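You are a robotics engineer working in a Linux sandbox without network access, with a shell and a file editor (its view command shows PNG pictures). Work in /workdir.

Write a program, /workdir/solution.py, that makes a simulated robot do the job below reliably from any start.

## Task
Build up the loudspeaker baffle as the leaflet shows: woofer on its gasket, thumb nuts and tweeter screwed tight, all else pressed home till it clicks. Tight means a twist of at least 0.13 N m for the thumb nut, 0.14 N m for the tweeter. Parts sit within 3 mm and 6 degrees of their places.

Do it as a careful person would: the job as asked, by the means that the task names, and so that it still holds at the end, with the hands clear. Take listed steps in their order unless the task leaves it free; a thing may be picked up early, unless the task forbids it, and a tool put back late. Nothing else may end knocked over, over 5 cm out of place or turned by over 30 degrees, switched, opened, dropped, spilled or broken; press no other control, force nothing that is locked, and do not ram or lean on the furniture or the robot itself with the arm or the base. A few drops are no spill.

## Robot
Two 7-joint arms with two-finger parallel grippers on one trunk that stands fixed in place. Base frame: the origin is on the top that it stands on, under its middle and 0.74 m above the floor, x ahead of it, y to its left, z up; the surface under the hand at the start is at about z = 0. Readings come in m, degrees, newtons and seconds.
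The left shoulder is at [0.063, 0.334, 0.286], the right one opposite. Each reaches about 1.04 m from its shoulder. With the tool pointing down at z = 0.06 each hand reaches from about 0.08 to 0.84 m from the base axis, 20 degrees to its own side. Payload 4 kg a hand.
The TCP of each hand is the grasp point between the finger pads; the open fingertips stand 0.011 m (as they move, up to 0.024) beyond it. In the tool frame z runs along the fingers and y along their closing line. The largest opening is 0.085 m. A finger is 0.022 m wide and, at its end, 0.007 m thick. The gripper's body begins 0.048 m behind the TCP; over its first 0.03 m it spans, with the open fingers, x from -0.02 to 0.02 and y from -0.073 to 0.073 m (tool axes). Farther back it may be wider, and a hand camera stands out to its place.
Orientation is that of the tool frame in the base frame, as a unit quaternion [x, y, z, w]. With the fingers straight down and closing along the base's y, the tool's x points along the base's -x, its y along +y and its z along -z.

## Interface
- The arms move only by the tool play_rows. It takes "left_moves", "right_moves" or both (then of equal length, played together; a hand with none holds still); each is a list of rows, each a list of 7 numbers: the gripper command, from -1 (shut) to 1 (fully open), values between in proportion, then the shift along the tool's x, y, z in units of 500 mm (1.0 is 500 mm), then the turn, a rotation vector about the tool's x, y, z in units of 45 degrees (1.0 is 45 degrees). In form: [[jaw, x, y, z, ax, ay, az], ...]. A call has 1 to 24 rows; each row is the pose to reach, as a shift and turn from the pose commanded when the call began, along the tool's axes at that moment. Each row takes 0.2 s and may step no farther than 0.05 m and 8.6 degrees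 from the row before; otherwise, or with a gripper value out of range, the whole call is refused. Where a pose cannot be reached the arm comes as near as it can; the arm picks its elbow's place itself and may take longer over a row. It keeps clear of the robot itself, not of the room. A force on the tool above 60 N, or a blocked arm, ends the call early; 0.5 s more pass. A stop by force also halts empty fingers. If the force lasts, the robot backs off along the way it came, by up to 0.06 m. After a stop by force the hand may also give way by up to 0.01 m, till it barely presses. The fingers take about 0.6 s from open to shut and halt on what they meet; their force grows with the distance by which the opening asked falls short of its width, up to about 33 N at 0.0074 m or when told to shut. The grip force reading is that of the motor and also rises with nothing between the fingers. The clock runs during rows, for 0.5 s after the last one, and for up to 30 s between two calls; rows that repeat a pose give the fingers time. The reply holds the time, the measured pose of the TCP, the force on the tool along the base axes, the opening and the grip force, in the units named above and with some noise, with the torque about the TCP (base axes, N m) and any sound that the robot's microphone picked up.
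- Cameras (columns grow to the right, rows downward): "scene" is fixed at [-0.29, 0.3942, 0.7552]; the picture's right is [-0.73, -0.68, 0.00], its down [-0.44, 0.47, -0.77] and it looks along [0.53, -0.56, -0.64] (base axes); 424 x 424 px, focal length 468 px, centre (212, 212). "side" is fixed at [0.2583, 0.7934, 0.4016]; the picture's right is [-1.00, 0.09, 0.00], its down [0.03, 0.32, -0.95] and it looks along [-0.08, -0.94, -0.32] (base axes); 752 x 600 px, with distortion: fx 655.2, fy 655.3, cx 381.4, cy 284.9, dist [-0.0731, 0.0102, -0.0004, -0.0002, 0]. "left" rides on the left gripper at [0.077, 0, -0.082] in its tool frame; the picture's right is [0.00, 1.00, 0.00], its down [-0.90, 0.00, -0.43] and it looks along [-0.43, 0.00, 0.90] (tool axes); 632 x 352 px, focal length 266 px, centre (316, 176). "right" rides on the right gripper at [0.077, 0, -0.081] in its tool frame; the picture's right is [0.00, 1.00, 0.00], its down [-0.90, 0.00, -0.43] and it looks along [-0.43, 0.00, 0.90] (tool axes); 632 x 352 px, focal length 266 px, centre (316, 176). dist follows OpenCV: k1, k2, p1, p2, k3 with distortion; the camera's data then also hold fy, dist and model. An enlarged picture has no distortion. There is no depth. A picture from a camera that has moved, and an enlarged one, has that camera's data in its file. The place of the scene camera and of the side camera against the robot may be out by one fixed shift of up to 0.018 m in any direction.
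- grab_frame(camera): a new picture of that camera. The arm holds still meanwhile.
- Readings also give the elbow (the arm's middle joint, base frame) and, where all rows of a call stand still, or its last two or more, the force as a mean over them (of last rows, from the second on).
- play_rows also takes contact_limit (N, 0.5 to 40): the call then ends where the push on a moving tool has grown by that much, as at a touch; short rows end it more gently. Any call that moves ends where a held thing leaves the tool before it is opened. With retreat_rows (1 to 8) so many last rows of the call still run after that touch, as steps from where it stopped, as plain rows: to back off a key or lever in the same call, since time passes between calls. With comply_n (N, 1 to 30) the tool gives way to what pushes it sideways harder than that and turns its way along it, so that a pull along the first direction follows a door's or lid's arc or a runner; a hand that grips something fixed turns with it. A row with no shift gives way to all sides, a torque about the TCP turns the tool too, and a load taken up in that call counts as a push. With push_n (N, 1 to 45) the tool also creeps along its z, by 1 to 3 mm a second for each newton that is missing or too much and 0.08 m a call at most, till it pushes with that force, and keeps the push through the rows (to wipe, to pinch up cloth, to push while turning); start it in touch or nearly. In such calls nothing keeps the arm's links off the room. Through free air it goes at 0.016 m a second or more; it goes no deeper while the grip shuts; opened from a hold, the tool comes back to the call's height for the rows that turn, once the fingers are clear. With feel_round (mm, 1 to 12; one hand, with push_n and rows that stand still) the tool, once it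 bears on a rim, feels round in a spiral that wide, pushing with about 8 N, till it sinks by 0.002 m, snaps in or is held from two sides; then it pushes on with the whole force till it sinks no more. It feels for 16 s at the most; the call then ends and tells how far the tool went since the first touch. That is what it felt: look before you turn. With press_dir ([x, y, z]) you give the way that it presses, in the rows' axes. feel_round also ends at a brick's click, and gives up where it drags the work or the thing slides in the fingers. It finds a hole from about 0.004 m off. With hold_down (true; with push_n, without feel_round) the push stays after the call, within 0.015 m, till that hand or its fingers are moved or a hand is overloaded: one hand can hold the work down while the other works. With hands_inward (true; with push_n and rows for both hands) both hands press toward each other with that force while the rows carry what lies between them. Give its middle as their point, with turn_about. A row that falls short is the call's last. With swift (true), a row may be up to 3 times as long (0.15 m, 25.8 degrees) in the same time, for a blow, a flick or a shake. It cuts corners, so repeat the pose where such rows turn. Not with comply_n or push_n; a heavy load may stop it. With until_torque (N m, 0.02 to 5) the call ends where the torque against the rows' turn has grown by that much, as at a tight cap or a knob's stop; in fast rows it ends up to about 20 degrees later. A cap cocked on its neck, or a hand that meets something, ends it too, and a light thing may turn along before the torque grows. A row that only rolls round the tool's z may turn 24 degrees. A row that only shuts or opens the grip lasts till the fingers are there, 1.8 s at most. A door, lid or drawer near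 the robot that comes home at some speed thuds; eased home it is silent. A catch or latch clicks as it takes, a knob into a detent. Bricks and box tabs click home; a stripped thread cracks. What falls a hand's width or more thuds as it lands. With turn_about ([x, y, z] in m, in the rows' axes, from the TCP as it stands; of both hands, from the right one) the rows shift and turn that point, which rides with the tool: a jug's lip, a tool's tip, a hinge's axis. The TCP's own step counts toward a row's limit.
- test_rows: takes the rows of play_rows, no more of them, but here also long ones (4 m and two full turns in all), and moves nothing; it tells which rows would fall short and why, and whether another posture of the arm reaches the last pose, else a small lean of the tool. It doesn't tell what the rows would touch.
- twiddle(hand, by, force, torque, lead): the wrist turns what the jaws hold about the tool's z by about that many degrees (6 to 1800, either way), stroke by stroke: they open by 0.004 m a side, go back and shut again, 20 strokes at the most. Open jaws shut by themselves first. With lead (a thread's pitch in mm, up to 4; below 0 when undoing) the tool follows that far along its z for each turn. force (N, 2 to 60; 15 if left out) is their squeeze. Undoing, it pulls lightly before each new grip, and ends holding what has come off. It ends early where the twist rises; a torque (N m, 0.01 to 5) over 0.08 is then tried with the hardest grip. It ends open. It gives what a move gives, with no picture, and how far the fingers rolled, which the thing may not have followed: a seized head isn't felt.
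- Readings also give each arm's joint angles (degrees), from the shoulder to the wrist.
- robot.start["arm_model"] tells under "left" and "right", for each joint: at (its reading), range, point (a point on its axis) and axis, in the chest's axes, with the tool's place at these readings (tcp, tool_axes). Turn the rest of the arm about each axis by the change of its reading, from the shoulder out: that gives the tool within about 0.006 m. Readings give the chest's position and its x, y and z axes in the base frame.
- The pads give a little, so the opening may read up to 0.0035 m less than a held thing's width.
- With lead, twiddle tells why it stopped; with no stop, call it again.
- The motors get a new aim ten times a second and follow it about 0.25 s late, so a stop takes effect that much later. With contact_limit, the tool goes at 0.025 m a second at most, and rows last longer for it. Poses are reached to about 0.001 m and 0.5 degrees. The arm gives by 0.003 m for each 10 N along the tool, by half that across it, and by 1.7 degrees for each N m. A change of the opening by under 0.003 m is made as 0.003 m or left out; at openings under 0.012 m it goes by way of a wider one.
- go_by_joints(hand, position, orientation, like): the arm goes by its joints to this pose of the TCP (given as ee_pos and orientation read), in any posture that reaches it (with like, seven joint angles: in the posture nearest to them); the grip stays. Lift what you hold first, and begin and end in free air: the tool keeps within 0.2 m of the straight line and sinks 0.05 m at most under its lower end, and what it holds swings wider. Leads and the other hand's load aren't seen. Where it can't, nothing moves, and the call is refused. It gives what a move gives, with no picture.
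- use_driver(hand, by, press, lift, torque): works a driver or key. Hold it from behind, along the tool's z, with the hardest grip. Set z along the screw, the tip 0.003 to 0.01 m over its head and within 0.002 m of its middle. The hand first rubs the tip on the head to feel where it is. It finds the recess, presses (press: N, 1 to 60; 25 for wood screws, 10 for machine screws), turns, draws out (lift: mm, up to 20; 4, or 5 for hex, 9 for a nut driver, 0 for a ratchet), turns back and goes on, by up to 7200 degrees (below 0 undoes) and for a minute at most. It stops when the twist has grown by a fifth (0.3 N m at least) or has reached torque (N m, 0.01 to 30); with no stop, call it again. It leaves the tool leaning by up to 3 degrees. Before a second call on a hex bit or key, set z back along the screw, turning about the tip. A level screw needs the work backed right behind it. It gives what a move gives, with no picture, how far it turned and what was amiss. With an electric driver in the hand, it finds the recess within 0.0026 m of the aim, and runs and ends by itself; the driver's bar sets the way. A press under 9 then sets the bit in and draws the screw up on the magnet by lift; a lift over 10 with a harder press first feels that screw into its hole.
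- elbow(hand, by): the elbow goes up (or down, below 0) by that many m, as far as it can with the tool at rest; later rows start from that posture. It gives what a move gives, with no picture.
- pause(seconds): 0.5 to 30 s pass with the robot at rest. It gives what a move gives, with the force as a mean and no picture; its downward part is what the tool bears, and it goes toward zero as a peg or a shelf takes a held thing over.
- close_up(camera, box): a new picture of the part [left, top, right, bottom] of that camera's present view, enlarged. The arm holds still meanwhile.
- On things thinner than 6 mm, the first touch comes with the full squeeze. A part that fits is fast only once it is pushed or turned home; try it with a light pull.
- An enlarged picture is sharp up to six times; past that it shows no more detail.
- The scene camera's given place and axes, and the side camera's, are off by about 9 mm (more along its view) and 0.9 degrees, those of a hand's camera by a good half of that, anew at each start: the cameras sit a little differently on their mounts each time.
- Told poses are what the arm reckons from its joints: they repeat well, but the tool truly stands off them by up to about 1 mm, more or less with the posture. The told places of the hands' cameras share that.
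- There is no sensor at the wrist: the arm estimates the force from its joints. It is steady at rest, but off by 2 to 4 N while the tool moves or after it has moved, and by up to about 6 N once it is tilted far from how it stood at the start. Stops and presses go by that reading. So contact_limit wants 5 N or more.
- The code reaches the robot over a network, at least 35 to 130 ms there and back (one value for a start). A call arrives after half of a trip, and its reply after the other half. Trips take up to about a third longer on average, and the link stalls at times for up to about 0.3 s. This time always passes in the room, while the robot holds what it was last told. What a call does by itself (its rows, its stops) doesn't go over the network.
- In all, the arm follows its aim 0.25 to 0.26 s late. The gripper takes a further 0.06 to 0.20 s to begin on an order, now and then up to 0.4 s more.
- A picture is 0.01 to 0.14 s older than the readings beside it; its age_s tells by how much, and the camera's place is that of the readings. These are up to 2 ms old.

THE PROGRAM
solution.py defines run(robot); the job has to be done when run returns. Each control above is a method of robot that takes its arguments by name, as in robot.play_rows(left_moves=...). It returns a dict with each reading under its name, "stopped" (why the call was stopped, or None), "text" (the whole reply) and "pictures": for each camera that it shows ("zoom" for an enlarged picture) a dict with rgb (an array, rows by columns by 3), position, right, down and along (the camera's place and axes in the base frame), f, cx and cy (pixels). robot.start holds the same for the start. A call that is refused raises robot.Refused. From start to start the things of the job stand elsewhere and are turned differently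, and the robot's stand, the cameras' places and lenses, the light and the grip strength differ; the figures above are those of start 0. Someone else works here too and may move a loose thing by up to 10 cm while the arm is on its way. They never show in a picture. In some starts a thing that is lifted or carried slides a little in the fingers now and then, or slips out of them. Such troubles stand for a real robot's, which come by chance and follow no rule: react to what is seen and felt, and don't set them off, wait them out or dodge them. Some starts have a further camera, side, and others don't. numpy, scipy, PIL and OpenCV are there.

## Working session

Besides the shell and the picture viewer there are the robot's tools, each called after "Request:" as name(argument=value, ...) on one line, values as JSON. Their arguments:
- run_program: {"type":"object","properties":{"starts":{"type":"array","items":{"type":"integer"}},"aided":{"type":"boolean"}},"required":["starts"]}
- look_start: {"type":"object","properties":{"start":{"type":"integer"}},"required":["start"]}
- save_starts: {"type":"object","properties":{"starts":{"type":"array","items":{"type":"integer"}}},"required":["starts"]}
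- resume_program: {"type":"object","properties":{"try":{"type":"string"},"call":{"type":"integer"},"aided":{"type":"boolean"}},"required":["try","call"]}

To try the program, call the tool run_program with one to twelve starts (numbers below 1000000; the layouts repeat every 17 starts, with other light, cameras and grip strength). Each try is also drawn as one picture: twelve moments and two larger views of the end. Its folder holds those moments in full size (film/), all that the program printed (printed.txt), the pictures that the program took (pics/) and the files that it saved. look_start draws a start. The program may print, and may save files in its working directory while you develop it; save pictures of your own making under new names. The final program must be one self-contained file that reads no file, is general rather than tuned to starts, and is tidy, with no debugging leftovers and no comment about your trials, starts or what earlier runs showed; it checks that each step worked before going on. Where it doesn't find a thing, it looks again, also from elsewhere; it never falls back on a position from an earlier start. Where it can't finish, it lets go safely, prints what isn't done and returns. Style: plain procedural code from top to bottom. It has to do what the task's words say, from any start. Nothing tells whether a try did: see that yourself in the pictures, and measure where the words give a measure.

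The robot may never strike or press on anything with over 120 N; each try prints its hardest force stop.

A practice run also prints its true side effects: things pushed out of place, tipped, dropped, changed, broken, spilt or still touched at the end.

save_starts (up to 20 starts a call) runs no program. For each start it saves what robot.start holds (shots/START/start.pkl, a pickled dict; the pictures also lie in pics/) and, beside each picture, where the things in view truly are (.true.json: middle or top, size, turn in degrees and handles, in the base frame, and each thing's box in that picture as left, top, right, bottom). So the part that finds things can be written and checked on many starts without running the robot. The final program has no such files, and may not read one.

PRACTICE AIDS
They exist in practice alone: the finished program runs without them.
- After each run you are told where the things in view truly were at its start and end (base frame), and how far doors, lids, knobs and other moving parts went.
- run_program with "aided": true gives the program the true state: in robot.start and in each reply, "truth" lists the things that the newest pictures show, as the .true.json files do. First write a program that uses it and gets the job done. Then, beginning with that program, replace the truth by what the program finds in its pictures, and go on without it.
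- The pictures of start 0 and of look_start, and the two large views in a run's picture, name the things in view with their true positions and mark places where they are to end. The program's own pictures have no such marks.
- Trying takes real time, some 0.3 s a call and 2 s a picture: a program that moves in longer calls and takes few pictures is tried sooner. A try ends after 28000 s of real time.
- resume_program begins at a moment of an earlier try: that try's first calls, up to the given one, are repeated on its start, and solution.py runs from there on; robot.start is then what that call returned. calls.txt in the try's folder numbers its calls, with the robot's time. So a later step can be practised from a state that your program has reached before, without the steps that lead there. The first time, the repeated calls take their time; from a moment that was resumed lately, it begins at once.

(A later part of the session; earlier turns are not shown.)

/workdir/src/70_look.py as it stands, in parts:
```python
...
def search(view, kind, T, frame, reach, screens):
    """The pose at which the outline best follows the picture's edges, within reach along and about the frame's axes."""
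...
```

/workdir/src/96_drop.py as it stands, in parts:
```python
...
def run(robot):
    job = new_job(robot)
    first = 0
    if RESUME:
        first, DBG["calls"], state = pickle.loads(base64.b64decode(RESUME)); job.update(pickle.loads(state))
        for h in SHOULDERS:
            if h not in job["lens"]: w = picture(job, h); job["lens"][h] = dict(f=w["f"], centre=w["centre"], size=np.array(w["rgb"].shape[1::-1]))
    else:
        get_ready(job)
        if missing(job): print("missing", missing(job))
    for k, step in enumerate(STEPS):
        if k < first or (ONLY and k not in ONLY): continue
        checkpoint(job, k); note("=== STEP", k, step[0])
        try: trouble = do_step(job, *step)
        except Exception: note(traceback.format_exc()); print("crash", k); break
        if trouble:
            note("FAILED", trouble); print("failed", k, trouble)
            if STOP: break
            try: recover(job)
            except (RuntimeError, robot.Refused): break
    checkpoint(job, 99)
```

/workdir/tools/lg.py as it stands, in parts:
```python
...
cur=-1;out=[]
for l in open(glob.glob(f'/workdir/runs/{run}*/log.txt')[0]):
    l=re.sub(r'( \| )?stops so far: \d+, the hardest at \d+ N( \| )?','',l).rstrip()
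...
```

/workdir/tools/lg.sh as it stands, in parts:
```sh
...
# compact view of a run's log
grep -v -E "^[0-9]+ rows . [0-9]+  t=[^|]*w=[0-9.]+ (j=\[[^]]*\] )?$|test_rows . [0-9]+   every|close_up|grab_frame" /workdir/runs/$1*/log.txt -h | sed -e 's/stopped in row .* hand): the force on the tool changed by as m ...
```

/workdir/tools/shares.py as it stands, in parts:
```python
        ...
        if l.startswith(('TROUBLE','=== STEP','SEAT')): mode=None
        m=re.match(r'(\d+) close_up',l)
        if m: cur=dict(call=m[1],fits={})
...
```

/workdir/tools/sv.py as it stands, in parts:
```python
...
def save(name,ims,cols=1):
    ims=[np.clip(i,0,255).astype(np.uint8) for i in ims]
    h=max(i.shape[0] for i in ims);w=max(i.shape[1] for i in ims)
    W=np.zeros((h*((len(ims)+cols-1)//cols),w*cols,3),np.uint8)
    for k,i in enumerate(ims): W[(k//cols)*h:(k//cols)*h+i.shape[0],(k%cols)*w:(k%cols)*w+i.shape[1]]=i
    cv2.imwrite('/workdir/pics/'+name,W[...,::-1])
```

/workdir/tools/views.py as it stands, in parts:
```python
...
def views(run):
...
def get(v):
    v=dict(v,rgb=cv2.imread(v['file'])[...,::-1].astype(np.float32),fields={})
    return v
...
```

```bash
cd /workdir && for s in 0 1 2 3 4 5 6 7 8 9 10 11; do echo "#### $s"; grep -E "^(=== STEP|DROP|FOUND|TROUBLE|FAILED|NIP)" runs/022_start$s/log.txt | awk '/=== STEP/{p=1} p' | sed 's/TROUBLE dropped//; s/=== STEP/\n>>/' | tr '\n' ';' | sed 's/;;*/;/g; s/>>/\n>>/g' | cut -c1-700; echo; done
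```

```text
#### 0
;
>> 0 gasket;DROP gasket 2 13 [300.0, 100.0, 83.0];FOUND gasket [288.0, 151.0, 9.0] [0.0, 0.0, 1.0] slant 0;
>> 1 woofer;DROP woofer 9 13 [392.0, -19.0, 112.0];TROUBLE no woofer is to be seen;TROUBLE no woofer is to be seen;TROUBLE no woofer is to be seen;TROUBLE no woofer is to be seen;TROUBLE no woofer is to be seen;TROUBLE no woofer is to be seen;TROUBLE no woofer is to be seen;FAILED no woofer is to be seen;
>> 2 nut;DROP nut 7 10 [346.0, 30.0, 82.0];FOUND nut [306.0, 214.0, 8.0] [0.0, 1.0, 0.0] slant 0;TROUBLE its place is not seen;TROUBLE the hand met something;TROUBLE its place is not seen;TROUBLE its place is not seen;TROUBLE the hand fell short;TROUBLE its place is not seen;TROUBLE its place is not seen;FAILED its place is not seen;
>> 6 tweeter;DROP tweeter 0 10 [358.0, -305.0, 84.0];FOUND tweeter [353.0, -316.0, 18.0] [0.0, 0.0, 1.0] slant 0;
>> 7 board;DROP board 10 18 [295.0, -196.0, 76.0];FOUND board [288.0, -190.0, 30.0] [0.2, 0.1, 0.97] slant 13;

#### 1
;
>> 0 gasket;DROP gasket 9 12 [425.0, -23.0, 75.0];FOUND gasket [376.0, -9.0, 20.0] [0.0, 0.0, 1.0] slant 0;TROUBLE the fingers did not get the part;FOUND gasket [382.0, -10.0, 20.0] [0.0, 0.0, 1.0] slant 0;
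>> 1 woofer;DROP woofer 0 13 [465.0, 181.0, 105.0];FOUND woofer [468.0, 179.0, 26.0] [0.0, 0.0, 1.0] slant 0;
>> 2 nut;DROP nut 3 10 [263.0, 37.0, 89.0];FOUND nut [238.0, 41.0, 7.0] [0.0, 0.0, 1.0] slant 0;NIP ([88.0], [-91.0]) ([81.0], [-91.0]);
>> 6 tweeter;DROP tweeter 7 12 [387.0, -133.0, 79.0];FOUND tweeter [399.0, -144.0, 36.0] [0.0, 0.0, 1.0] slant 0;
>> 7 board;DROP board 5 10 [364.0, -222.0, 77.0];FOUND board [354.0, -276.0, 17.0] [-0.33, -0.0, 0.94] slant 20;TROUBLE the hand was stopped on its way;FOUND board [373.0, -217.0, 34.0] [0.32, -0.0, 0.95] slant 19;

#### 2
;
>> 0 gasket;DROP gasket 5 12 [344.0, -191.0, 84.0];FOUND gasket [339.0, -117.0, 22.0] [-0.11, -0.24, 0.97] slant 15;TROUBLE the fingers did not get the part;FOUND gasket [338.0, -119.0, 24.0] [-0.1, -0.24, 0.97] slant 15;
>> 1 woofer;DROP woofer 8 13 [382.0, -198.0, 111.0];TROUBLE no woofer is to be seen;TROUBLE no woofer is to be seen;TROUBLE no woofer is to be seen;TROUBLE no woofer is to be seen;TROUBLE no woofer is to be seen;TROUBLE no woofer is to be seen;TROUBLE no woofer is to be seen;FAILED no woofer is to be seen;
>> 2 nut;TROUBLE the part is not where it was;FOUND nut [272.0, -104.0, 7.0] [0.0, 0.0, 1.0] slant 0;DROP nut 1 9 [272.0, -106.0, 89.0];FOUND nut [291.0, -94.0, 8.0] [0.0, 1.0, 0.0] slant 0;FOUND woofer [385.0, -191.0, 53.0] [0.15, 0.02, 0.99] slant 9;TROUBLE the fingers did not get the part;TROUBLE the fingers did not get the part;TROUBLE the fingers did not get the part;TROUBLE the fingers did not get the part;TROUBLE the fingers did not get the part;TROUBLE the fingers did not get the part;FAILED the fingers did not get the part;
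>> 6 tweeter;DROP tweeter 3 13 [466.0, -473.0, 80.0];TROUBLE no tweeter is to be seen;TROUBLE no tweeter is to be seen;TROUBLE no tweeter is to be seen;TROUBLE no tweeter is to be seen;TROUBLE no tweeter is to be seen;TROUBLE no tweeter is to be seen;TROUBLE no tweeter is to be seen;FAILED no tweeter is to be seen;
>> 7 board;DROP board 0 10 [313.0, -517.0, 72.0];FOUND board [307.0, -521.0, 13.0] [0.0, 0.0, 1.0] slant 0;

#### 3
;
>> 0 gasket;DROP gasket 9 12 [323.0, -16.0, 76.0];FOUND gasket [325.0, 36.0, 29.0] [0.12, -0.08, 0.99] slant 8;TROUBLE the fingers did not get the part;FOUND gasket [323.0, 36.0, 28.0] [0.11, -0.08, 0.99] slant 8;
>> 1 woofer;DROP woofer 7 12 [329.0, 54.0, 113.0];FOUND woofer [338.0, 72.0, 49.0] [0.1, 0.2, 0.97] slant 13;
>> 2 nut;DROP nut 3 10 [193.0, 61.0, 90.0];FOUND nut [191.0, 59.0, 7.0] [0.0, 0.0, 1.0] slant 0;NIP ([-83.0], [-90.0]) ([-95.0], [-90.0]);
>> 6 tweeter;DROP tweeter 12 20 [368.0, -92.0, 154.0];FOUND tweeter [354.0, -104.0, 36.0] [0.0, 0.0, 1.0] slant 0;
>> 7 board;DROP board 21 29 [310.0, -174.0, 76.0];FOUND board [312.0, -173.0, 31.0] [0.0, 0.0, 1.0] slant 0;

#### 4
;
>> 0 gasket;DROP gasket 4 15 [307.0, -16.0, 84.0];FOUND gasket [310.0, -67.0, 7.0] [-0.06, 0.03, 1.0] slant 4;
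>> 1 woofer;DROP woofer 10 13 [434.0, -223.0, 106.0];TROUBLE no woofer is to be seen;TROUBLE no woofer is to be seen;TROUBLE no woofer is to be seen;TROUBLE no woofer is to be seen;TROUBLE no woofer is to be seen;TROUBLE no woofer is to be seen;TROUBLE no woofer is to be seen;FAILED no woofer is to be seen;
>> 2 nut;TROUBLE the fingers did not get the part;FOUND nut [247.0, -305.0, 7.0] [0.0, 0.0, 1.0] slant 0;DROP nut 9 12 [389.0, -175.0, 83.0];FOUND nut [212.0, -83.0, 8.0] [-0.0, 1.0, 0.0] slant 0;TROUBLE the hand fell short;TROUBLE the hand fell short;TROUBLE the hand fell short;TROUBLE the hand fell short;TROUBLE the part does not go in;TROUBLE the hand fell short;FAILED the hand fell short;
>> 6 tweeter;DROP tweeter 3 10 [461.0, -408.0, 80.0];FOUND tweeter [467.0, -424.0, 37.0] [0.0, 0.0, 1.0] slant 0;
>> 7 board;DROP board 3 11 [345.0, -486.0, 76.0];FOUND board [347.0, -488.0, 13.0] [0.0, 0.0, 1.0] slant 0;TROUBLE no way to take the board;TROUBLE no way to take the board;TROUBLE no way to take the board;TROUBLE no way to take the board;TROUBLE no way to take the board;TROUBLE no way to take the board;TROUBLE no way to take the board;FAILED no way to take the board;

#### 5
;
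>> 0 gasket;DROP gasket 3 15 [220.0, -14.0, 84.0];FOUND gasket [212.0, -58.0, 7.0] [-0.08, 0.06, 1.0] slant 6;
>> 1 woofer;DROP woofer 2 12 [460.0, -41.0, 113.0];FOUND woofer [450.0, -40.0, 26.0] [0.0, 0.0, 1.0] slant 0;
>> 2 nut;DROP nut 7 10 [325.0, -162.0, 82.0];FOUND nut [161.0, -100.0, 8.0] [-0.0, 1.0, 0.0] slant 0;TROUBLE the hand met something;TROUBLE the part has shifted too far in the fingers;TROUBLE the part is not where it was;FOUND nut [508.0, -214.0, 7.0] [0.0, 0.0, 1.0] slant 0;TROUBLE the fingers did not get the part;NIP ([-177.0], [-89.0]) ([173.0], [-89.0]);
>> 6 tweeter;DROP tweeter 7 13 [402.0, -367.0, 79.0];FOUND tweeter [406.0, -369.0, 36.0] [0.0, 0.0, 1.0] slant 0;
>> 7 board;DROP board 6 9 [368.0, -413.0, 69.0];FOUND board [371.0, -407.0, 32.0] [0.21, -0.02, 0.98] slant 12;

#### 6
;
>> 0 gasket;DROP gasket 9 12 [425.0, -24.0, 75.0];FOUND gasket [372.0, -12.0, 20.0] [0.0, 0.0, 1.0] slant 0;TROUBLE the fingers did not get the part;FOUND gasket [373.0, -6.0, 20.0] [0.0, 0.0, 1.0] slant 0;TROUBLE the fingers did not get the part;FOUND gasket [373.0, -6.0, 20.0] [0.0, 0.0, 1.0] slant 0;TROUBLE the fingers did not get the part;FOUND gasket [374.0, -7.0, 20.0] [0.0, 0.0, 1.0] slant 0;
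>> 1 woofer;DROP woofer 0 13 [466.0, 179.0, 105.0];FOUND woofer [471.0, 200.0, 26.0] [0.0, 0.0, 1.0] slant 0;
>> 2 nut;DROP nut 0 14 [501.0, 51.0, 86.0];FOUND nut [504.0, 27.0, 8.0] [0.0, 1.0, 0.0] slant 0;NIP ([-51.0], [-91.0]) ([-58.0], [-90.0]);
>> 6 tweeter;DROP tweeter 17 26 [388.0, -123.0, 232.0];FOUND tweeter [371.0, -119.0, 28.0] [0.28, 0.01, 0.96] slant 16;
>> 7 board;DROP board 3 10 [312.0, -272.0, 76.0];FOUND board [314.0, -280.0, 13.0] [0.0, 0.0, 1.0] slant 0;TROUBLE no way to take the board;TROUBLE no way to take the board;TROUBLE no way to take the board;TROUBLE no way to take the board;TROUBLE no way to take the board;TROUBLE no way to take the board;TROUBLE no way to take the board;FAILED no way to take the board;

#### 7
;
>> 0 gasket;DROP gasket 8 12 [317.0, 4.0, 84.0];FOUND gasket [366.0, -4.0, 29.0] [-0.1, 0.1, 0.99] slant 8;TROUBLE the fingers did not get the part;FOUND gasket [370.0, -3.0, 28.0] [-0.09, 0.1, 0.99] slant 8;TROUBLE the fingers did not get the part;FOUND gasket [363.0, 2.0, 29.0] [-0.11, 0.1, 0.99] slant 9;TROUBLE the fingers did not get the part;FOUND gasket [360.0, 1.0, 29.0] [-0.12, 0.1, 0.99] slant 9;TROUBLE the fingers did not get the part;FOUND gasket [355.0, 7.0, 19.0] [0.0, 0.0, 1.0] slant 0;
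>> 1 woofer;DROP woofer 9 13 [373.0, -10.0, 113.0];TROUBLE no woofer is to be seen;TROUBLE no woofer is to be seen;TROUBLE no woofer is to be seen;TROUBLE no woofer is to be seen;TROUBLE no woofer is to be seen;TROUBLE no woofer is to be seen;TROUBLE no woofer is to be seen;FAILED no woofer is to be seen;
>> 2 nut;DROP nut 2 9 [249.0, 21.0, 89.0];FOUND nut [237.0, 15.0, 7.0] [0.0, 0.0, 1.0] slant 0;TROUBLE the part does not go in;TROUBLE the hand fell short;TROUBLE the part does not go in;NIP ([98.0], [-91.0]) ([73.0], [-90.0]);
>> 6 tweeter;DROP tweeter 6 17 [510.0, -238.0, 110.0];FOUND tweeter [522.0, -246.0, 18.0] [0.0, 0.0, 1.0] slant 0;
>> 7 board;DROP board 6 10 [369.0, -204.0, 77.0];FOUND board [367.0, -207.0, 34.0] [0.27, -0.01, 0.96] slant 16;

#### 8
;
>> 0 gasket;DROP gasket 4 12 [332.0, -61.0, 83.0];FOUND gasket [324.0, 19.0, 16.0] [0.0, -0.09, 1.0] slant 5;
>> 1 woofer;DROP woofer 5 12 [419.0, -37.0, 113.0];FOUND woofer [427.0, -19.0, 40.0] [-0.02, -0.33, 0.94] slant 19;
>> 2 nut;DROP nut 8 13 [326.0, -64.0, 120.0];FOUND nut [311.0, 75.0, 8.0] [0.0, 1.0, 0.0] slant 0;TROUBLE the hand fell short;NIP ([-54.0], [-89.0]) ([-59.0], [-89.0]);
>> 6 tweeter;DROP tweeter 6 12 [404.0, -260.0, 80.0];FOUND tweeter [407.0, -265.0, 36.0] [0.0, 0.0, 1.0] slant 0;
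>> 7 board;DROP board 4 10 [347.0, -354.0, 79.0];FOUND board [333.0, -379.0, 14.0] [-0.32, -0.01, 0.95] slant 19;TROUBLE no way to take the board;TROUBLE no way to take the board;TROUBLE no way to take the board;TROUBLE no way to take the board;TROUBLE no way to take the board;TROUBLE no way to take the board;TROUBLE no way to take the board;FAILED no way to take the board;

#### 9
;
>> 0 gasket;DROP gasket 2 13 [361.0, 152.0, 83.0];FOUND gasket [306.0, 163.0, 10.0] [0.0, 0.0, 1.0] slant 0;
>> 1 woofer;DROP woofer 5 12 [419.0, 51.0, 113.0];FOUND woofer [429.0, 72.0, 40.0] [-0.03, -0.35, 0.93] slant 21;
>> 2 nut;DROP nut 0 9 [250.0, -2.0, 82.0];FOUND nut [259.0, 123.0, 8.0] [0.0, 1.0, 0.0] slant 0;NIP ([-3.0], [-90.0]) ([-23.0], [-91.0]);
>> 6 tweeter;DROP tweeter 2 13 [472.0, -308.0, 80.0];TROUBLE no tweeter is to be seen;TROUBLE no tweeter is to be seen;TROUBLE no tweeter is to be seen;TROUBLE no tweeter is to be seen;TROUBLE no tweeter is to be seen;TROUBLE no tweeter is to be seen;TROUBLE no tweeter is to be seen;FAILED no tweeter is to be seen;
>> 7 board;DROP board 2 10 [423.0, -301.0, 76.0];FOUND board [426.0, -306.0, 13.0] [0.0, 0.0, 1.0] slant 0;TROUBLE the part is not where it was;FOUND board [373.0, -311.0, 13.0] [0.0, 0.0, 1.0] slant 0;

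#### 10
;
>> 0 gasket;DROP gasket 7 12 [421.0, -7.0, 83.0];FOUND gasket [362.0, 33.0, 28.0] [0.14, -0.0, 0.99] slant 8;TROUBLE the fingers did not get the part;FOUND gasket [364.0, 35.0, 28.0] [0.14, -0.0, 0.99] slant 8;
>> 1 woofer;DROP woofer 2 12 [451.0, 150.0, 113.0];FOUND woofer [451.0, 155.0, 26.0] [0.0, 0.0, 1.0] slant 0;
>> 2 nut;DROP nut 5 11 [280.0, 37.0, 89.0];FOUND nut [224.0, 94.0, 8.0] [0.0, 1.0, 0.0] slant 0;NIP ([171.0], [-90.0]) ([163.0], [-90.0]);
>> 6 tweeter;DROP tweeter 6 16 [457.0, -274.0, 94.0];TROUBLE no tweeter is to be seen;TROUBLE no tweeter is to be seen;TROUBLE no tweeter is to be seen;TROUBLE no tweeter is to be seen;TROUBLE no tweeter is to be seen;TROUBLE no tweeter is to be seen;TROUBLE no tweeter is to be seen;FAILED no tweeter is to be seen;
>> 7 board;DROP board 3 10 [339.0, -278.0, 76.0];FOUND board [359.0, -269.0, 17.0] [-0.39, -0.02, 0.92] slant 23;TROUBLE no way to take the board;TROUBLE no way to take the board;TROUBLE no way to take the board;TROUBLE no way to take the board;TROUBLE no way to take the board;TROUBLE no way to take the board;TROUBLE no way to take the board;FAILED no way to take the board;

#### 11
;
>> 0 gasket;DROP gasket 10 14 [414.0, -38.0, 84.0];FOUND gasket [361.0, -3.0, 30.0] [-0.12, 0.08, 0.99] slant 8;TROUBLE the fingers did not get the part;FOUND gasket [367.0, -4.0, 29.0] [-0.1, 0.09, 0.99] slant 8;TROUBLE the fingers did not get the part;FOUND gasket [362.0, 2.0, 29.0] [-0.12, 0.11, 0.99] slant 9;TROUBLE the fingers did not get the part;FOUND gasket [360.0, 3.0, 29.0] [-0.13, 0.09, 0.99] slant 9;TROUBLE the fingers did not get the part;FOUND gasket [349.0, 4.0, 20.0] [0.0, 0.0, 1.0] slant 0;TROUBLE the fingers did not get the part;FOUND gasket [359.0, 11.0, 20.0] [0.0, 0.0, 1.0] slant 0;TROUBLE the fingers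 did not get the part;FOUND gasket [354.0, 9.0, 20.0] [0.0, 0.0, 1.0] s
>> 1 woofer;FOUND gasket [356.0, 7.0, 20.0] [0.0, 0.0, 1.0] slant 0;DROP woofer 1 12 [466.0, 174.0, 113.0];FOUND woofer [470.0, 175.0, 26.0] [0.0, 0.0, 1.0] slant 0;
>> 2 nut;DROP nut 2 13 [496.0, 59.0, 119.0];FOUND nut [499.0, 58.0, 7.0] [0.0, 0.0, 1.0] slant 0;NIP ([-30.0], [-92.0]) ([-33.0], [-92.0]);
>> 6 tweeter;DROP tweeter 5 18 [542.0, -318.0, 124.0];FOUND tweeter [546.0, -356.0, 18.0] [0.0, 0.0, 1.0] slant 0;
>> 7 board;DROP board 8 17 [312.0, -224.0, 77.0];FOUND board [274.0, -274.0, 19.0] [-0.34, -0.0, 0.94] slant 20;
```

```bash
cd /workdir && cat tools/sheet.py tools/sv.py tools/views.py; ls runs/022_start2 | head -8; ls runs/022_start2/pics | head -5; for s in 2 9 10; do awk '/=== STEP 6/{p=1} p' runs/022_start$s/log.txt | grep -A40 DROP | grep -E "close_up|TRUE|fit|DROP" | head -24 | cut -c1-170; echo; done
```

```text
import sys,glob
from PIL import Image,ImageDraw
out=sys.argv[1];cols=int(sys.argv[2]);rot=int(sys.argv[3]);fs=sys.argv[4:]
ims=[Image.open(f).convert('RGB').rotate(rot) for f in fs]
w=max(i.width for i in ims);h=max(i.height for i in ims)
W=Image.new('RGB',(w*cols,h*((len(ims)+cols-1)//cols)))
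for k,(i,f) in enumerate(zip(ims,fs)):
    ImageDraw.Draw(i).text((3,3),f.split('/')[-1],fill=(255,255,0))
    W.paste(i,((k%cols)*w,(k//cols)*h))
W.save(out)
import pickle,glob,json,sys,time
for f in sorted(glob.glob('/workdir/src/*.py')):
    if f.split('/')[-1]<'90': exec(open(f).read())
exec(open('/workdir/tools/truthjob.py').read())
np.set_printoptions(precision=3,suppress=True,linewidth=200)
SS=[0,1,2,3,4,6,7,9,11,13,14,15]
def load(s):
    mat,out=pickle.load(open(f'/workdir/runs/010_start{s}/survey.pkl','rb'))
    for v in out: v['rgb']=v['rgb'].astype(np.float32);v['fields']={}
    return mat,out
def save(name,ims,cols=1):
    ims=[np.clip(i,0,255).astype(np.uint8) for i in ims]
    h=max(i.shape[0] for i in ims);w=max(i.shape[1] for i in ims)
    W=np.zeros((h*((len(ims)+cols-1)//cols),w*cols,3),np.uint8)
    for k,i in enumerate(ims): W[(k//cols)*h:(k//cols)*h+i.shape[0],(k%cols)*w:(k%cols)*w+i.shape[1]]=i
    cv2.imwrite('/workdir/pics/'+name,W[...,::-1])
exec(open('/workdir/tools/sv.py').read())
def views(run):
    d=glob.glob(f'/workdir/runs/{run}*')[0]
    V=pickle.load(open(d+'/state.pkl','rb'))[1]
    P=sorted((p for p in glob.glob(d+'/pics/*.png') if not p.split('/')[-1].startswith('000')),key=lambda p:int(p.split('/')[-1].split('_')[0]))
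    P=P[len(P)-len(V):]
    out={}
    for v,p in zip(V,P):
        v['file']=p;out[v['call']]=v
    return out
def get(v):
    v=dict(v,rgb=cv2.imread(v['file'])[...,::-1].astype(np.float32),fields={})
    return v
def thing(v,name): return [t for t in v['things'] if t['name']==name][0]
def overlay(v,kind,T,screens=(),im=None,col=(0,255,0)):
    im=v['rgb'].astype(np.uint8).copy() if im is None else im
    p,_=visible_edges(v,kind,T,screens)
    for u in project(v,apply(T,p)): cv2.circle(im,tuple(np.rint(u*8).astype(int).tolist()),6,col,-1,cv2.LINE_AA,3)
    return im
calls.txt
film
film.png
log.txt
pics
printed.txt
solution.py
state.pkl
000_left.json
000_left.png
000_right.json
000_right.png
000_scene.json
DROP tweeter 3 13 [466.0, -473.0, 80.0]
697 close_up r  {'box': [105, 0, 527, 235]}  
   fit tweeter 0.58 moved [0.4, -0.3, 0.0] [0.0, 0.0, 0.0] at [420.1, -484.8, 0.0]
   fit tweeter 0.57 moved [0.5, -0.3, 0.0] [0.0, 0.0, 0.0] at [420.3, -484.8, 0.0]
   fit tweeter 0.16 moved [0.1, 0.1, -0.0] [0.0, 0.0, 0.0] at [526.9, -679.4, -0.0]
   fit tweeter 0.39 moved [-0.7, -0.5, 0.0] [0.0, 0.0, 0.0] at [515.3, -687.2, 0.0]
698 close_up r  {'box': [296, 96, 422, 167]}  
   fit tweeter 0.37 moved [-0.2, -0.3, 0.0] [0.0, 0.0, 0.0] at [419.9, -485.1, 0.0]
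   fit tweeter 0.37 moved [0.3, 0.3, 0.0] [0.0, 0.0, 0.0] at [419.8, -485.2, 0.0]
   fit tweeter 0.25 moved [-0.4, 0.0, 0.1] [0.1, 0.1, -0.0] at [432.7, -494.5, 8.9]
   fit tweeter 0.30 moved [-0.3, 0.0, -0.3] [0.0, -0.6, 0.0] at [432.6, -494.4, 8.7]
   fit tweeter 0.35 moved [-0.3, -0.2, 0.2] [-0.3, 0.3, -0.1] at [428.0, -494.3, 7.3]
   fit tweeter 0.34 moved [-0.0, -0.0, -0.0] [-0.2, 0.2, -0.0] at [427.9, -494.4, 7.3]
   fit tweeter 0.45 moved [-0.7, -0.2, 0.3] [1.1, 0.0, -0.0] at [422.3, -493.3, 6.6]
   fit tweeter 0.47 moved [-0.4, 0.0, 0.1] [0.9, 0.1, -0.0] at [421.8, -492.9, 6.5]
   fit tweeter 0.28 moved [0.2, -0.2, -0.1] [-0.0, 0.5, -0.1] at [423.1, -490.5, 7.0]
   fit tweeter 0.29 moved [0.1, -0.2, -0.1] [0.0, 0.1, -0.0] at [423.1, -490.6, 6.8]
   fit tweeter 0.44 moved [-0.2, 0.3, -0.1] [0.7, -0.7, -0.0] at [412.8, -492.6, 8.5]
   fit tweeter 0.53 moved [-0.0, 0.2, -0.6] [2.0, -1.6, -0.1] at [413.2, -491.8, 7.3]
   fit tweeter 0.28 moved [-0.1, -0.4, 0.2] [0.2, 0.8, -0.0] at [431.9, -489.8, 7.1]
   fit tweeter 0.29 moved [-0.1, 0.0, 0.0] [0.1, 0.5, -0.0] at [431.6, -489.7, 7.0]
   fit tweeter 0.38 moved [-0.0, -0.2, -0.0] [0.1, 0.3, -0.0] at [425.6, -489.9, 4.5]
   fit tweeter 0.36 moved [-0.1, -0.0, 0.0] [0.1, 0.2, -0.0] at [425.5, -489.9, 4.4]
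   fit tweeter 0.49 moved [-0.3, -0.2, -0.2] [0.4, 0.3, -0.0] at [420.4, -489.4, 3.0]

DROP tweeter 2 13 [472.0, -308.0, 80.0]
292 close_up r  {'box': [105, 0, 527, 235]}  
   fit tweeter 0.11 moved [0.1, -0.1, 0.0] [0.0, 0.0, 0.0] at [572.8, -479.7, 0.0]
   fit tweeter 0.09 moved [0.0, 0.3, -0.0] [0.0, 0.0, 0.0] at [566.1, -482.6, -0.0]
   fit tweeter 0.14 moved [-0.3, 0.0, -0.0] [0.0, 0.0, 0.0] at [552.4, -483.6, -0.0]
   fit tweeter 0.20 moved [0.3, -0.0, -0.0] [0.0, 0.0, 0.0] at [551.4, -488.6, -0.0]
   fit tweeter 0.16 moved [-0.1, 0.2, -0.0] [0.0, 0.0, 0.0] at [523.7, -483.4, -0.0]
   fit tweeter 0.30 moved [0.3, -0.1, -0.0] [0.0, 0.0, 0.0] at [514.0, -480.3, -0.0]
   fit tweeter 0.74 moved [-0.4, -1.0, 0.0] [0.0, 0.0, 0.0] at [475.3, -427.6, 0.0]
   fit tweeter 0.74 moved [0.5, 1.5, -0.0] [0.0, 0.0, 0.0] at [474.7, -428.3, -0.0]
293 close_up r  {'box': [381, 68, 507, 139]}  
   fit tweeter 0.49 moved [-0.5, -0.4, 0.0] [0.0, 0.0, 0.0] at [474.8, -428.0, 0.0]
   fit tweeter 0.46 moved [-0.2, -0.5, -0.0] [0.0, 0.0, 0.0] at [474.5, -428.1, 0.0]
   fit tweeter 0.39 moved [-0.2, 0.1, -0.0] [-0.6, 0.1, -0.1] at [485.6, -430.2, 8.8]
   fit tweeter 0.38 moved [-0.0, 0.0, 0.0] [-0.1, 0.1, -0.0] at [485.6, -430.2, 8.8]
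   fit tweeter 0.48 moved [-0.3, 0.0, 0.5] [-0.4, 0.8, -0.1] at [482.2, -430.0, 7.5]
   fit tweeter 0.47 moved [-0.1, -0.0, 0.2] [-0.5, 0.7, -0.1] at [481.9, -430.2, 7.7]
   fit tweeter 0.51 moved [-0.2, -0.1, -0.2] [0.0, 0.0, 0.0] at [477.1, -431.0, 6.3]
   fit tweeter 0.54 moved [-0.0, -0.1, -0.2] [-0.1, -0.2, 0.0] at [477.1, -431.1, 6.0]
   fit tweeter 0.49 moved [0.4, 0.1, -0.0] [0.1, -0.0, 0.0] at [470.2, -438.1, 7.0]
   fit tweeter 0.50 moved [0.0, 0.0, 0.3] [-0.0, 0.3, -0.0] at [470.2, -438.0, 7.3]
   fit tweeter 0.40 moved [0.2, 0.1, -0.1] [0.5, 0.4, -0.1] at [468.6, -427.6, 8.7]
   fit tweeter 0.41 moved [-0.1, 0.1, -0.1] [0.4, 0.2, -0.1] at [468.4, -427.4, 8.7]
   fit tweeter 0.42 moved [0.3, 0.3, 0.1] [0.0, 0.5, -0.0] at [484.4, -427.3, 7.1]

DROP tweeter 6 16 [457.0, -274.0, 94.0]
246 close_up r  {'box': [105, 0, 527, 235]}  
   fit tweeter 0.41 moved [-0.3, -0.2, 0.0] [0.0, 0.0, 0.0] at [457.7, -358.5, 0.0]
   fit tweeter 0.38 moved [-0.1, 0.4, -0.0] [0.0, 0.0, 0.0] at [468.9, -351.7, -0.0]
247 close_up r  {'box': [353, 73, 480, 143]}  
   fit tweeter 0.09 moved [-0.1, 0.1, -0.0] [0.0, 0.0, 0.0] at [457.6, -358.4, 0.0]
   fit tweeter 0.13 moved [0.4, -0.0, -0.0] [0.0, 0.0, 0.0] at [455.5, -352.8, 0.0]
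   fit tweeter 0.19 moved [-0.0, 0.2, -0.1] [-0.5, -0.1, -0.0] at [470.1, -363.5, 8.7]
   fit tweeter 0.19 moved [-0.0, -0.0, -0.1] [-0.3, -0.1, -0.0] at [470.1, -363.6, 8.7]
   fit tweeter 0.09 moved [0.3, -0.3, 0.2] [-0.3, 0.1, -0.1] at [468.8, -357.6, 7.3]
   fit tweeter 0.09 moved [0.0, -0.1, 0.1] [0.2, 0.1, -0.0] at [468.8, -357.6, 7.3]
   fit tweeter 0.14 moved [0.0, -0.2, 0.1] [0.3, -0.1, 0.0] at [455.7, -356.7, 6.5]
   fit tweeter 0.14 moved [0.0, -0.0, 0.0] [0.1, -0.0, 0.0] at [455.7, -356.7, 6.5]
   fit tweeter 0.25 moved [-0.1, -0.0, -0.1] [-0.0, -0.0, 0.0] at [462.3, -355.7, 7.0]
   fit tweeter 0.25 moved [-0.0, -0.0, -0.1] [-0.0, -0.1, 0.0] at [462.2, -355.8, 6.9]
   fit tweeter 0.21 moved [-0.1, -0.1, 0.2] [-0.1, -0.1, 0.0] at [459.5, -355.5, 9.0]
   fit tweeter 0.22 moved [0.0, -0.0, 0.0] [-0.0, -0.0, 0.0] at [459.6, -355.5, 9.1]
   fit tweeter 0.16 moved [0.3, -0.1, -0.0] [0.5, 0.4, 0.0] at [469.5, -354.8, 7.0]
   fit tweeter 0.16 moved [-0.0, 0.1, -0.1] [0.3, 0.2, 0.0] at [469.5, -354.6, 6.9]
   fit tweeter 0.12 moved [-0.2, -0.0, -0.0] [0.1, 0.3, -0.0] at [459.0, -365.3, 4.5]
   fit tweeter 0.11 moved [-0.0, -0.0, -0.1] [0.1, 0.2, -0.0] at [458.9, -365.3, 4.4]
   fit tweeter 0.14 moved [-0.2, -0.2, 0.2] [0.3, 0.4, 0.0] at [455.6, -354.6, 3.5]
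   fit tweeter 0.15 moved [-0.0, -0.3, 0.3] [0.2, 0.7, -0.0] at [455.4, -354.9, 3.8]
   fit tweeter 0.08 moved [0.2, -0.1, -0.1] [-0.0, 0.1, -0.0] at [461.4, -357.2, 4.4]
```

```bash
cd /workdir && cat > /tmp/a.py <<'E'
exec(open('/workdir/tools/views.py').read())
ims=[]
for run,c in (('022_start2/',698),('022_start9/',293),('022_start10/',247)):
    V=views(run); ims.append(get(V[c])['rgb'])
for run in ('022_start0/','022_start4/','022_start7/'):
    V=views(run)
    import re
    L=open('/workdir/runs/'+run+'log.txt').read()
    L=L[L.index('DROP woofer'):]
    c=int(re.search(r'(\d+) close_up',L)[1]); print(run,c); ims.append(get(V[c])['rgb'])
save('d1.png',ims,2)
E
python /tmp/a.py
```

```text
Traceback (most recent call last):
  File "/tmp/a.py", line 4, in <module>
    V=views(run); ims.append(get(V[c])['rgb'])
  File "<string>", line 4, in views
NotADirectoryError: [Errno 20] Not a directory: '/workdir/runs/022_start2/v1221.jpg/state.pkl'
```

View /workdir/pics/d1.png

```text
The path /workdir/pics/d1.png does not exist. Please provide a valid path.
```

```bash
cd /workdir && sed -i "s|d=glob.glob(f'/workdir/runs/{run}\*')\[0\]|d=(glob.glob(f'/workdir/runs/{run}') or glob.glob(f'/workdir/runs/{run}*'))[0]|" tools/views.py && sed -i "s|open(glob.glob(f'/workdir/runs/{run}\*/log.txt')\[0\])|open((glob.glob(f'/workdir/runs/{run}/log.txt') or glob.glob(f'/workdir/runs/{run}*/log.txt'))[0])|" tools/lg.py && python /tmp/a.py
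```

```text
022_start0/ 116
022_start4/ 119
022_start7/ 243
```

View /workdir/pics/d1.png

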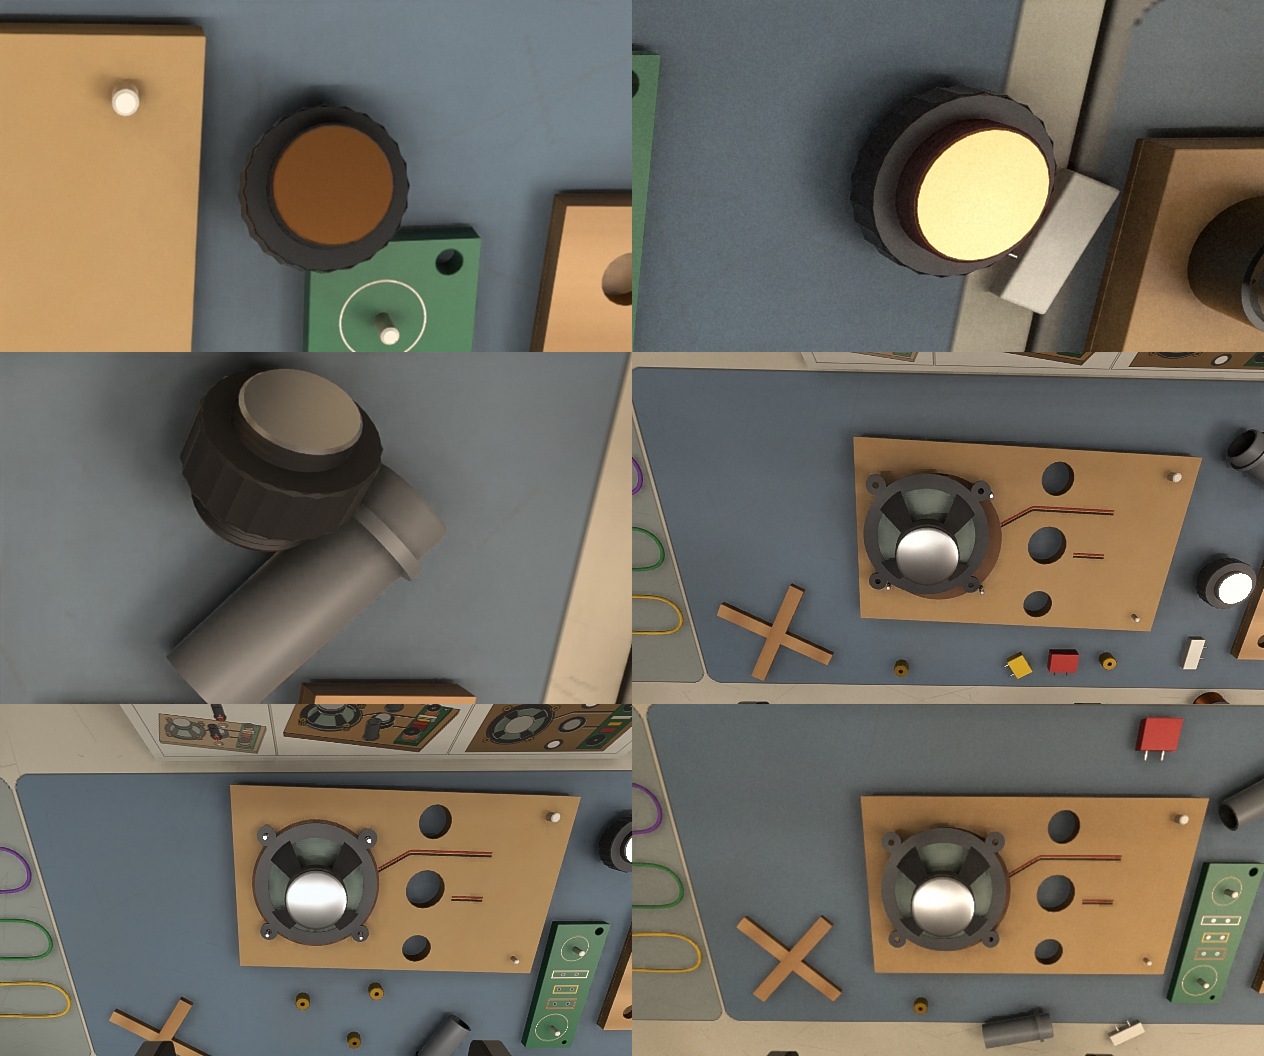

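```bash
cd /workdir && for s in 5 8 2; do echo "## $s"; python tools/lg.py 022_start$s 2 | sed 's/TRUE [^;]*;[^;]*;[^;]*;[^;]*;//g; s/tw[^;]*;//g' | cut -c1-1500; done; echo; awk '/=== STEP 0/{p=1} /=== STEP 1/{p=0} p' runs/022_start11/log.txt | grep -v "fit \|test_rows\|close_up" | tail -22 | cut -c1-200
```

```text
## 5

STEP 2 nut: 136r go_by_joints ; PLAN nut l final 0.8 0 0 [236.0, -249.0, 0.0]; DROP nut 7 10 [325.0, -162.0, 82.0]; TROUBLE dropped; FOUND nut [161.0, -100.0, 8.0] [-0.0, 1.0, 0.0] slant 0;  PLAN nut r final 0.8 0 0 [512.0, -211.0, 0.0]; LOWER 12.5; PUSH 9: 12.4 (-0.9 0.2); 189r P10feel3 went: [-0.0006, 0.0032, 0.0001] ; PUSH 10: 12.4 (-1.5 3.5); 200r  the force on the tool passed its limit at 61 N (the readings are from after the stop) one; TROUBLE the hand met something; PLAN nut r final 0.8 0 0 [509.0, -214.0, 0.0]; LOWER 14.1; PUSH 9: 8.2 (-1.0 -0.6); 242r P10feel3 went: [0.0021, -0.0027, -0.0003] ; PUSH 10: 8.0 (1.3 -3.2); TROUBLE the part has shifted too far in the fingers; PLAN nut l final 1.0 15 15 [510.0, -217.0, 0.0]; TROUBLE the part is not where it was; FOUND nut [508.0, -214.0, 7.0] [0.0, 0.0, 1.0] slant 0;  PLAN nut l final 1.1 15 15 [232.0, -412.0, 0.0]; LOWER 5.0; SEAT [-0.1, 0.2, 4.7];   TROUBLE the fingers did not get the part; SEAT [-0.1, 0.1, 1.6];   NIP ([-177.0], [-89.0]) ([173.0], [-89.0]); TOP -1.2;
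## 8

STEP 2 nut: PLAN nut r final 0.8 0 0 [500.0, -80.0, 0.0]; DROP nut 8 13 [326.0, -64.0, 120.0]; TROUBLE dropped; FOUND nut [311.0, 75.0, 8.0] [0.0, 1.0, 0.0] slant 0;  PLAN nut r final 0.8 0 0 [228.0, -58.0, 0.0]; LOWER 11.0; PUSH 9: 11.1 (1.1 0.0); 183r P10feel3 went: [-0.0002, 0.0023, 0.0001] ; PUSH 10: 11.1 (0.8 2.1); TROUBLE the hand fell short; PLAN nut r final 0.8 0 0 [226.0, -58.0, 0.0]; LOWER 10.9; PUSH 9: 10.7 (0.2 0.3); 228r P10feel3 went: [-0.0033, -0.0003, -0.006] | it sank and bears again, or is held from  PUSH 10: 4.5 (-3.2 0.2); SEAT [0.0, -0.1, 5.0];    NIP ([-54.0], [-89.0]) ([-59.0], [-89.0]); TOP -0.1;
## 2

STEP 2 nut: 455r go_by_joints ; PLAN nut l final 0.8 0 0 [220.0, -176.0, 0.0]; TROUBLE the part is not where it was;  mb nut [272, -106, 7] t0;  mb nut [177, -341, 7] t0; mb nut [272, -106, 7] t0;    DROP nut 1 9 [272.0, -106.0, 89.0]; TROUBLE dropped;  mb nut [177, -341, 7] t0; mb nut [288, -95, 8] t90;  LOWER 4.8; SEAT [0.0, 0.0, 4.7];    TROUBLE the fingers did not get the part; 602l elbowby: 0.3 left hand out of reach, approached as far as the arm can: row 1 ; SEAT [-0.0, 0.0, -0.6];  TROUBLE the fingers did not get the part; 617l elbowby: 0.3 left hand out of reach, approached as far as the arm can: row 1 ; SEAT [-0.0, -0.0, -0.5];  TROUBLE the fingers did not get the part; SEAT [-0.1, -0.0, -0.4];  TROUBLE the fingers did not get the part; SEAT [-0.0, -0.0, -0.5];  TROUBLE the fingers did not get the part; SEAT [-0.0, -0.0, -0.5];  TROUBLE the fingers did not get the part; FAILED the fingers did not get the part;

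160 rows l 3  t=194.9 p=[309.0, -16.5, 78.6] F=[1.4, 0.1, 0.8] w=32.5 
161 rows l 3 {'contact_limit': 7} t=196.9 p=[308.3, -16.6, 42.9] F=[0.3, 1.0, -0.2] w=32.5 
162 rows l 1  t=198.0 p=[309.0, -17.2, 44.7] F=[0.3, 0.3, 3.3] w=0.0 
TROUBLE the fingers did not get the part
163 rows l 1  t=198.9 p=[308.7, -16.7, 42.6] F=[-0.3, -0.2, 0.6] w=32.0 
164 rows l 4  t=200.3 p=[308.4, -16.8, 88.7] F=[1.6, -1.1, 0.8] w=32.0 
166 rows l 20  t=205.1 p=[358.8, 533.0, 301.3] F=[1.3, 0.4, 0.6] w=32.0 j=[-42, 8, -9, 98, 1, 73, -1] 
169 rows r 15  t=208.7 p=[328.7, -16.7, 330.0] F=[-0.2, -0.1, 1.0] w=85.2 j=[41, 15, -11, 85, 3, 80, -52] 
FOUND gasket [354.0, 9.0, 20.0] [0.0, 0.0, 1.0] slant 0
TRUE gasket [357, 10, 20] t0
173 rows r 15  t=213.3 p=[357.0, -533.4, 300.0] F=[0.7, -0.3, 0.5] w=85.2 j=[-17, 8, 20, 100, -3, 73, 4] 
PLAN gasket l final 2.2 0 0 [354.0, 9.0, 18.0]
176 rows l 20  t=218.8 p=[412.6, -3.5, 194.0] F=[-0.6, 2.1, -0.2] w=85.2 j=[14, 39, -49, 87, 31, 68, 47] 
177 rows l 6  t=221.2 p=[401.0, -19.4, 88.1] F=[-0.1, 1.0, 0.2] w=85.2 
179 rows l 1  t=222.5 p=[400.9, -19.3, 88.0] F=[0.6, 0.3, 0.5] w=32.5 
180 rows l 3  t=223.6 p=[403.1, -17.7, 78.9] F=[-0.1, 0.3, 0.5] w=32.5 
181 rows l 3 {'contact_limit': 7} t=225.6 p=[403.4, -17.1, 42.7] F=[-0.8, 0.8, 0.9] w=32.5 
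182 rows l 1  t=227.0 p=[403.6, -17.6, 44.5] F=[-0.6, -0.3, 5.1] w=0.0 
TROUBLE the fingers did not get the part
FAILED the fingers did not get the part
183 rows l 1  t=228.5 p=[403.5, -17.4, 44.5] F=[-0.3, 0.1, -0.1] w=32.0 
184 rows l 4  t=229.9 p=[404.0, -17.5, 86.9] F=[0.4, -0.1, 1.6] w=32.0 
```

```bash
cd /workdir && for s in 1 2 3 4 5 6 7 8 10 11; do echo "## $s"; awk '/=== STEP 0/{p=1} /=== STEP 1/{p=0} p' runs/022_start$s/log.txt | sed -n '/DROP/,$p' | grep -A1 -E "TRUE|'contact_limit': 7" | grep -v "^--" | grep -E "TRUE|rows . [0-9]+ \{|rows . 1 " | sed -E "s/^[0-9]+ rows . [0-9]+ //; s/t=[0-9.]+ //; s/\{.*\} //; s/p=\[[-0-9.]+, [-0-9.]+, /z/; s/\] F=\[[-0-9.]+, [-0-9.]+, / F/; s/\] w/ w/; s/TRUE gasket/\n/" | tr '\n' ' ' | sed 's/  \[/\n [/g' | cut -c1-110; echo; done; awk '/=== STEP 2/{p=1} /=== STEP 6/{p=0} p' runs/022_start5/log.txt | grep -E "TRUE|FOUND|twiddle|PLAN|TROUBLE" | cut -c1-260
```

```text
## 1

 [375, -9, 20] t0 z43.2 F1.4 w=32.0   z44.8 F5.3 w=0.0  
 [382, -11, 20] t0 z42.5 F1.0 w=32.5   z42.6 F1.0 w=16.3  

## 2

 [336, -118, 24] t16 z38.1 F0.6 w=31.5   z39.3 F3.6 w=0.0  
 [334, -119, 24] t16 z45.5 F0.0 w=31.5   z46.5 F0.2 w=17.3  

## 3

 [323, 36, 28] t8 z56.1 F0.2 w=32.5   z56.3 F-0.4 w=0.0  
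 [323, 36, 28] t8 z55.3 F0.8 w=31.6   z55.2 F0.9 w=16.5  

## 4

 [310, -67, 6] t4 z28.9 F2.1 w=32.4   z28.9 F2.2 w=17.2  

## 5

 [211, -60, 8] t6 z28.6 F0.4 w=32.5   z28.8 F0.4 w=16.7  

## 6

 [373, -13, 20] t0 z43.4 F0.3 w=31.7   z44.8 F3.6 w=0.0  
 [371, -6, 20] t0 z42.8 F1.3 w=31.7   z44.5 F4.4 w=0.0  
 [372, -7, 20] t0 z42.5 F0.0 w=32.4   z44.7 F3.5 w=0.0  
 [372, -7, 20] t0 z42.6 F0.4 w=32.4   z42.5 F0.4 w=17.3  

## 7

 [368, -3, 28] t8 
 [368, -3, 28] t8 
 [368, -3, 28] t8 
 [368, -3, 28] t8 
 [368, -3, 28] t8 
 [368, -3, 28] t8 
 [368, -3, 28] t8 
 [368, -3, 28] t8 
 [368, -3, 28] t8 
 [368, -3, 28] t8 z55.4 F0.7 w=31.6   z55.5 F0.9 w=0.0  
 [368, -3, 28] t8 z59.3 F1.7 w=31.6   z60.0 F2.1 w=0.0  
 [361, 2, 29] t9 z57.6 F1.5 w=31.6   z58.7 F0.8 w=0.0  
 [360, 2, 29] t9 
 [360, 2, 29] t9 
 [360, 2, 29] t9 z60.5 F2.0 w=31.6   z60.5 F0.8 w=0.0  
 [353, 7, 20] t0 z42.6 F0.7 w=32.4   z42.6 F0.6 w=15.6  

## 8

 [321, 18, 15] t5 z38.9 F-0.9 w=31.6   z39.2 F-0.6 w=16.4  

## 10

 [363, 34, 28] t8 z58.2 F0.7 w=31.4   z58.4 F1.0 w=0.0  
 [364, 35, 29] t8 z54.8 F1.2 w=32.6   z54.7 F0.0 w=17.0  

## 11

 [363, -2, 29] t8 z54.0 F2.5 w=32.5   z54.1 F2.6 w=0.0  
 [363, -3, 29] t8 z59.4 F-0.3 w=31.6   z59.8 F1.9 w=0.0  
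 [358, 3, 29] t10 z59.7 F2.0 w=32.5   z59.7 F2.1 w=0.0  
 [356, 3, 29] t10 z59.2 F1.3 w=32.5   z59.1 F1.1 w=0.0  
 [352, 5, 20] t0 z42.8 F0.3 w=32.5   z44.8 F5.5 w=0.0  
 [355, 11, 20] t0 z42.9 F-0.2 w=32.5   z44.7 F3.3 w=0.0  
 [357, 10, 20] t0 z42.7 F0.9 w=32.5   z44.5 F5.1 w=0.0  

PLAN nut l final 0.8 0 0 [236.0, -249.0, 0.0]
TROUBLE dropped
FOUND nut [161.0, -100.0, 8.0] [-0.0, 1.0, 0.0] slant 0
TRUE mb nut [510, -215, 7] t0; mb nut [325, -162, 36] t0; mb nut [202, -360, 7] t0; mb nut [231, -415, 7] t0
PLAN nut r final 0.8 0 0 [512.0, -211.0, 0.0]
TROUBLE the hand met something
PLAN nut r final 0.8 0 0 [509.0, -214.0, 0.0]
TROUBLE the part has shifted too far in the fingers
PLAN nut l final 1.0 15 15 [510.0, -217.0, 0.0]
TROUBLE the part is not where it was
FOUND nut [508.0, -214.0, 7.0] [0.0, 0.0, 1.0] slant 0
TRUE mb nut [510, -215, 21] t0; mb nut [510, -215, 7] t0; mb nut [202, -360, 7] t0; mb nut [231, -415, 7] t0
PLAN nut l final 1.1 15 15 [232.0, -412.0, 0.0]
301 twiddle l  {'by': 1800, 'force': 15, 'torque': 0.2, 'lead': 0.8} t=519.3 p=[322.0, -168.8, 62.0] F=[1.6, -1.4, 0.0] w=26.4 j=[36, 61, -54, 79, 50, 65, 164] stops so far: 1, the hardest at 61 N | fingers rolled: 920.0 | strokes: 6
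302 twiddle l  {'by': 1800, 'force': 15, 'torque': 0.2, 'lead': 0.8} t=589.1 p=[320.8, -171.8, 63.1] F=[1.7, -0.7, 1.3] w=0.0 j=[56, 50, -12, 78, 12, 53, 10] stops so far: 1, the hardest at 61 N | fingers rolled: 540.0 | strokes: 4 | stopped: the grip shut on 
TROUBLE the fingers did not get the part
316 twiddle l  {'by': 1800, 'force': 15, 'torque': 0.2, 'lead': 0.8} t=665.8 p=[319.9, -168.3, 59.4] F=[1.8, -0.2, -1.2] w=25.7 j=[36, 60, -53, 80, 51, 64, 162] stops so far: 1, the hardest at 61 N | fingers rolled: 740.0 | strokes: 5
317 twiddle l  {'by': 1800, 'force': 15, 'torque': 0.2, 'lead': 0.8} t=693.5 p=[319.5, -168.4, 58.9] F=[2.2, -0.5, -1.2] w=26.0 j=[57, 49, -9, 80, 8, 51, -4] stops so far: 1, the hardest at 61 N | fingers rolled: 41.0 | strokes: 2 | stopped: the twist at the w
```

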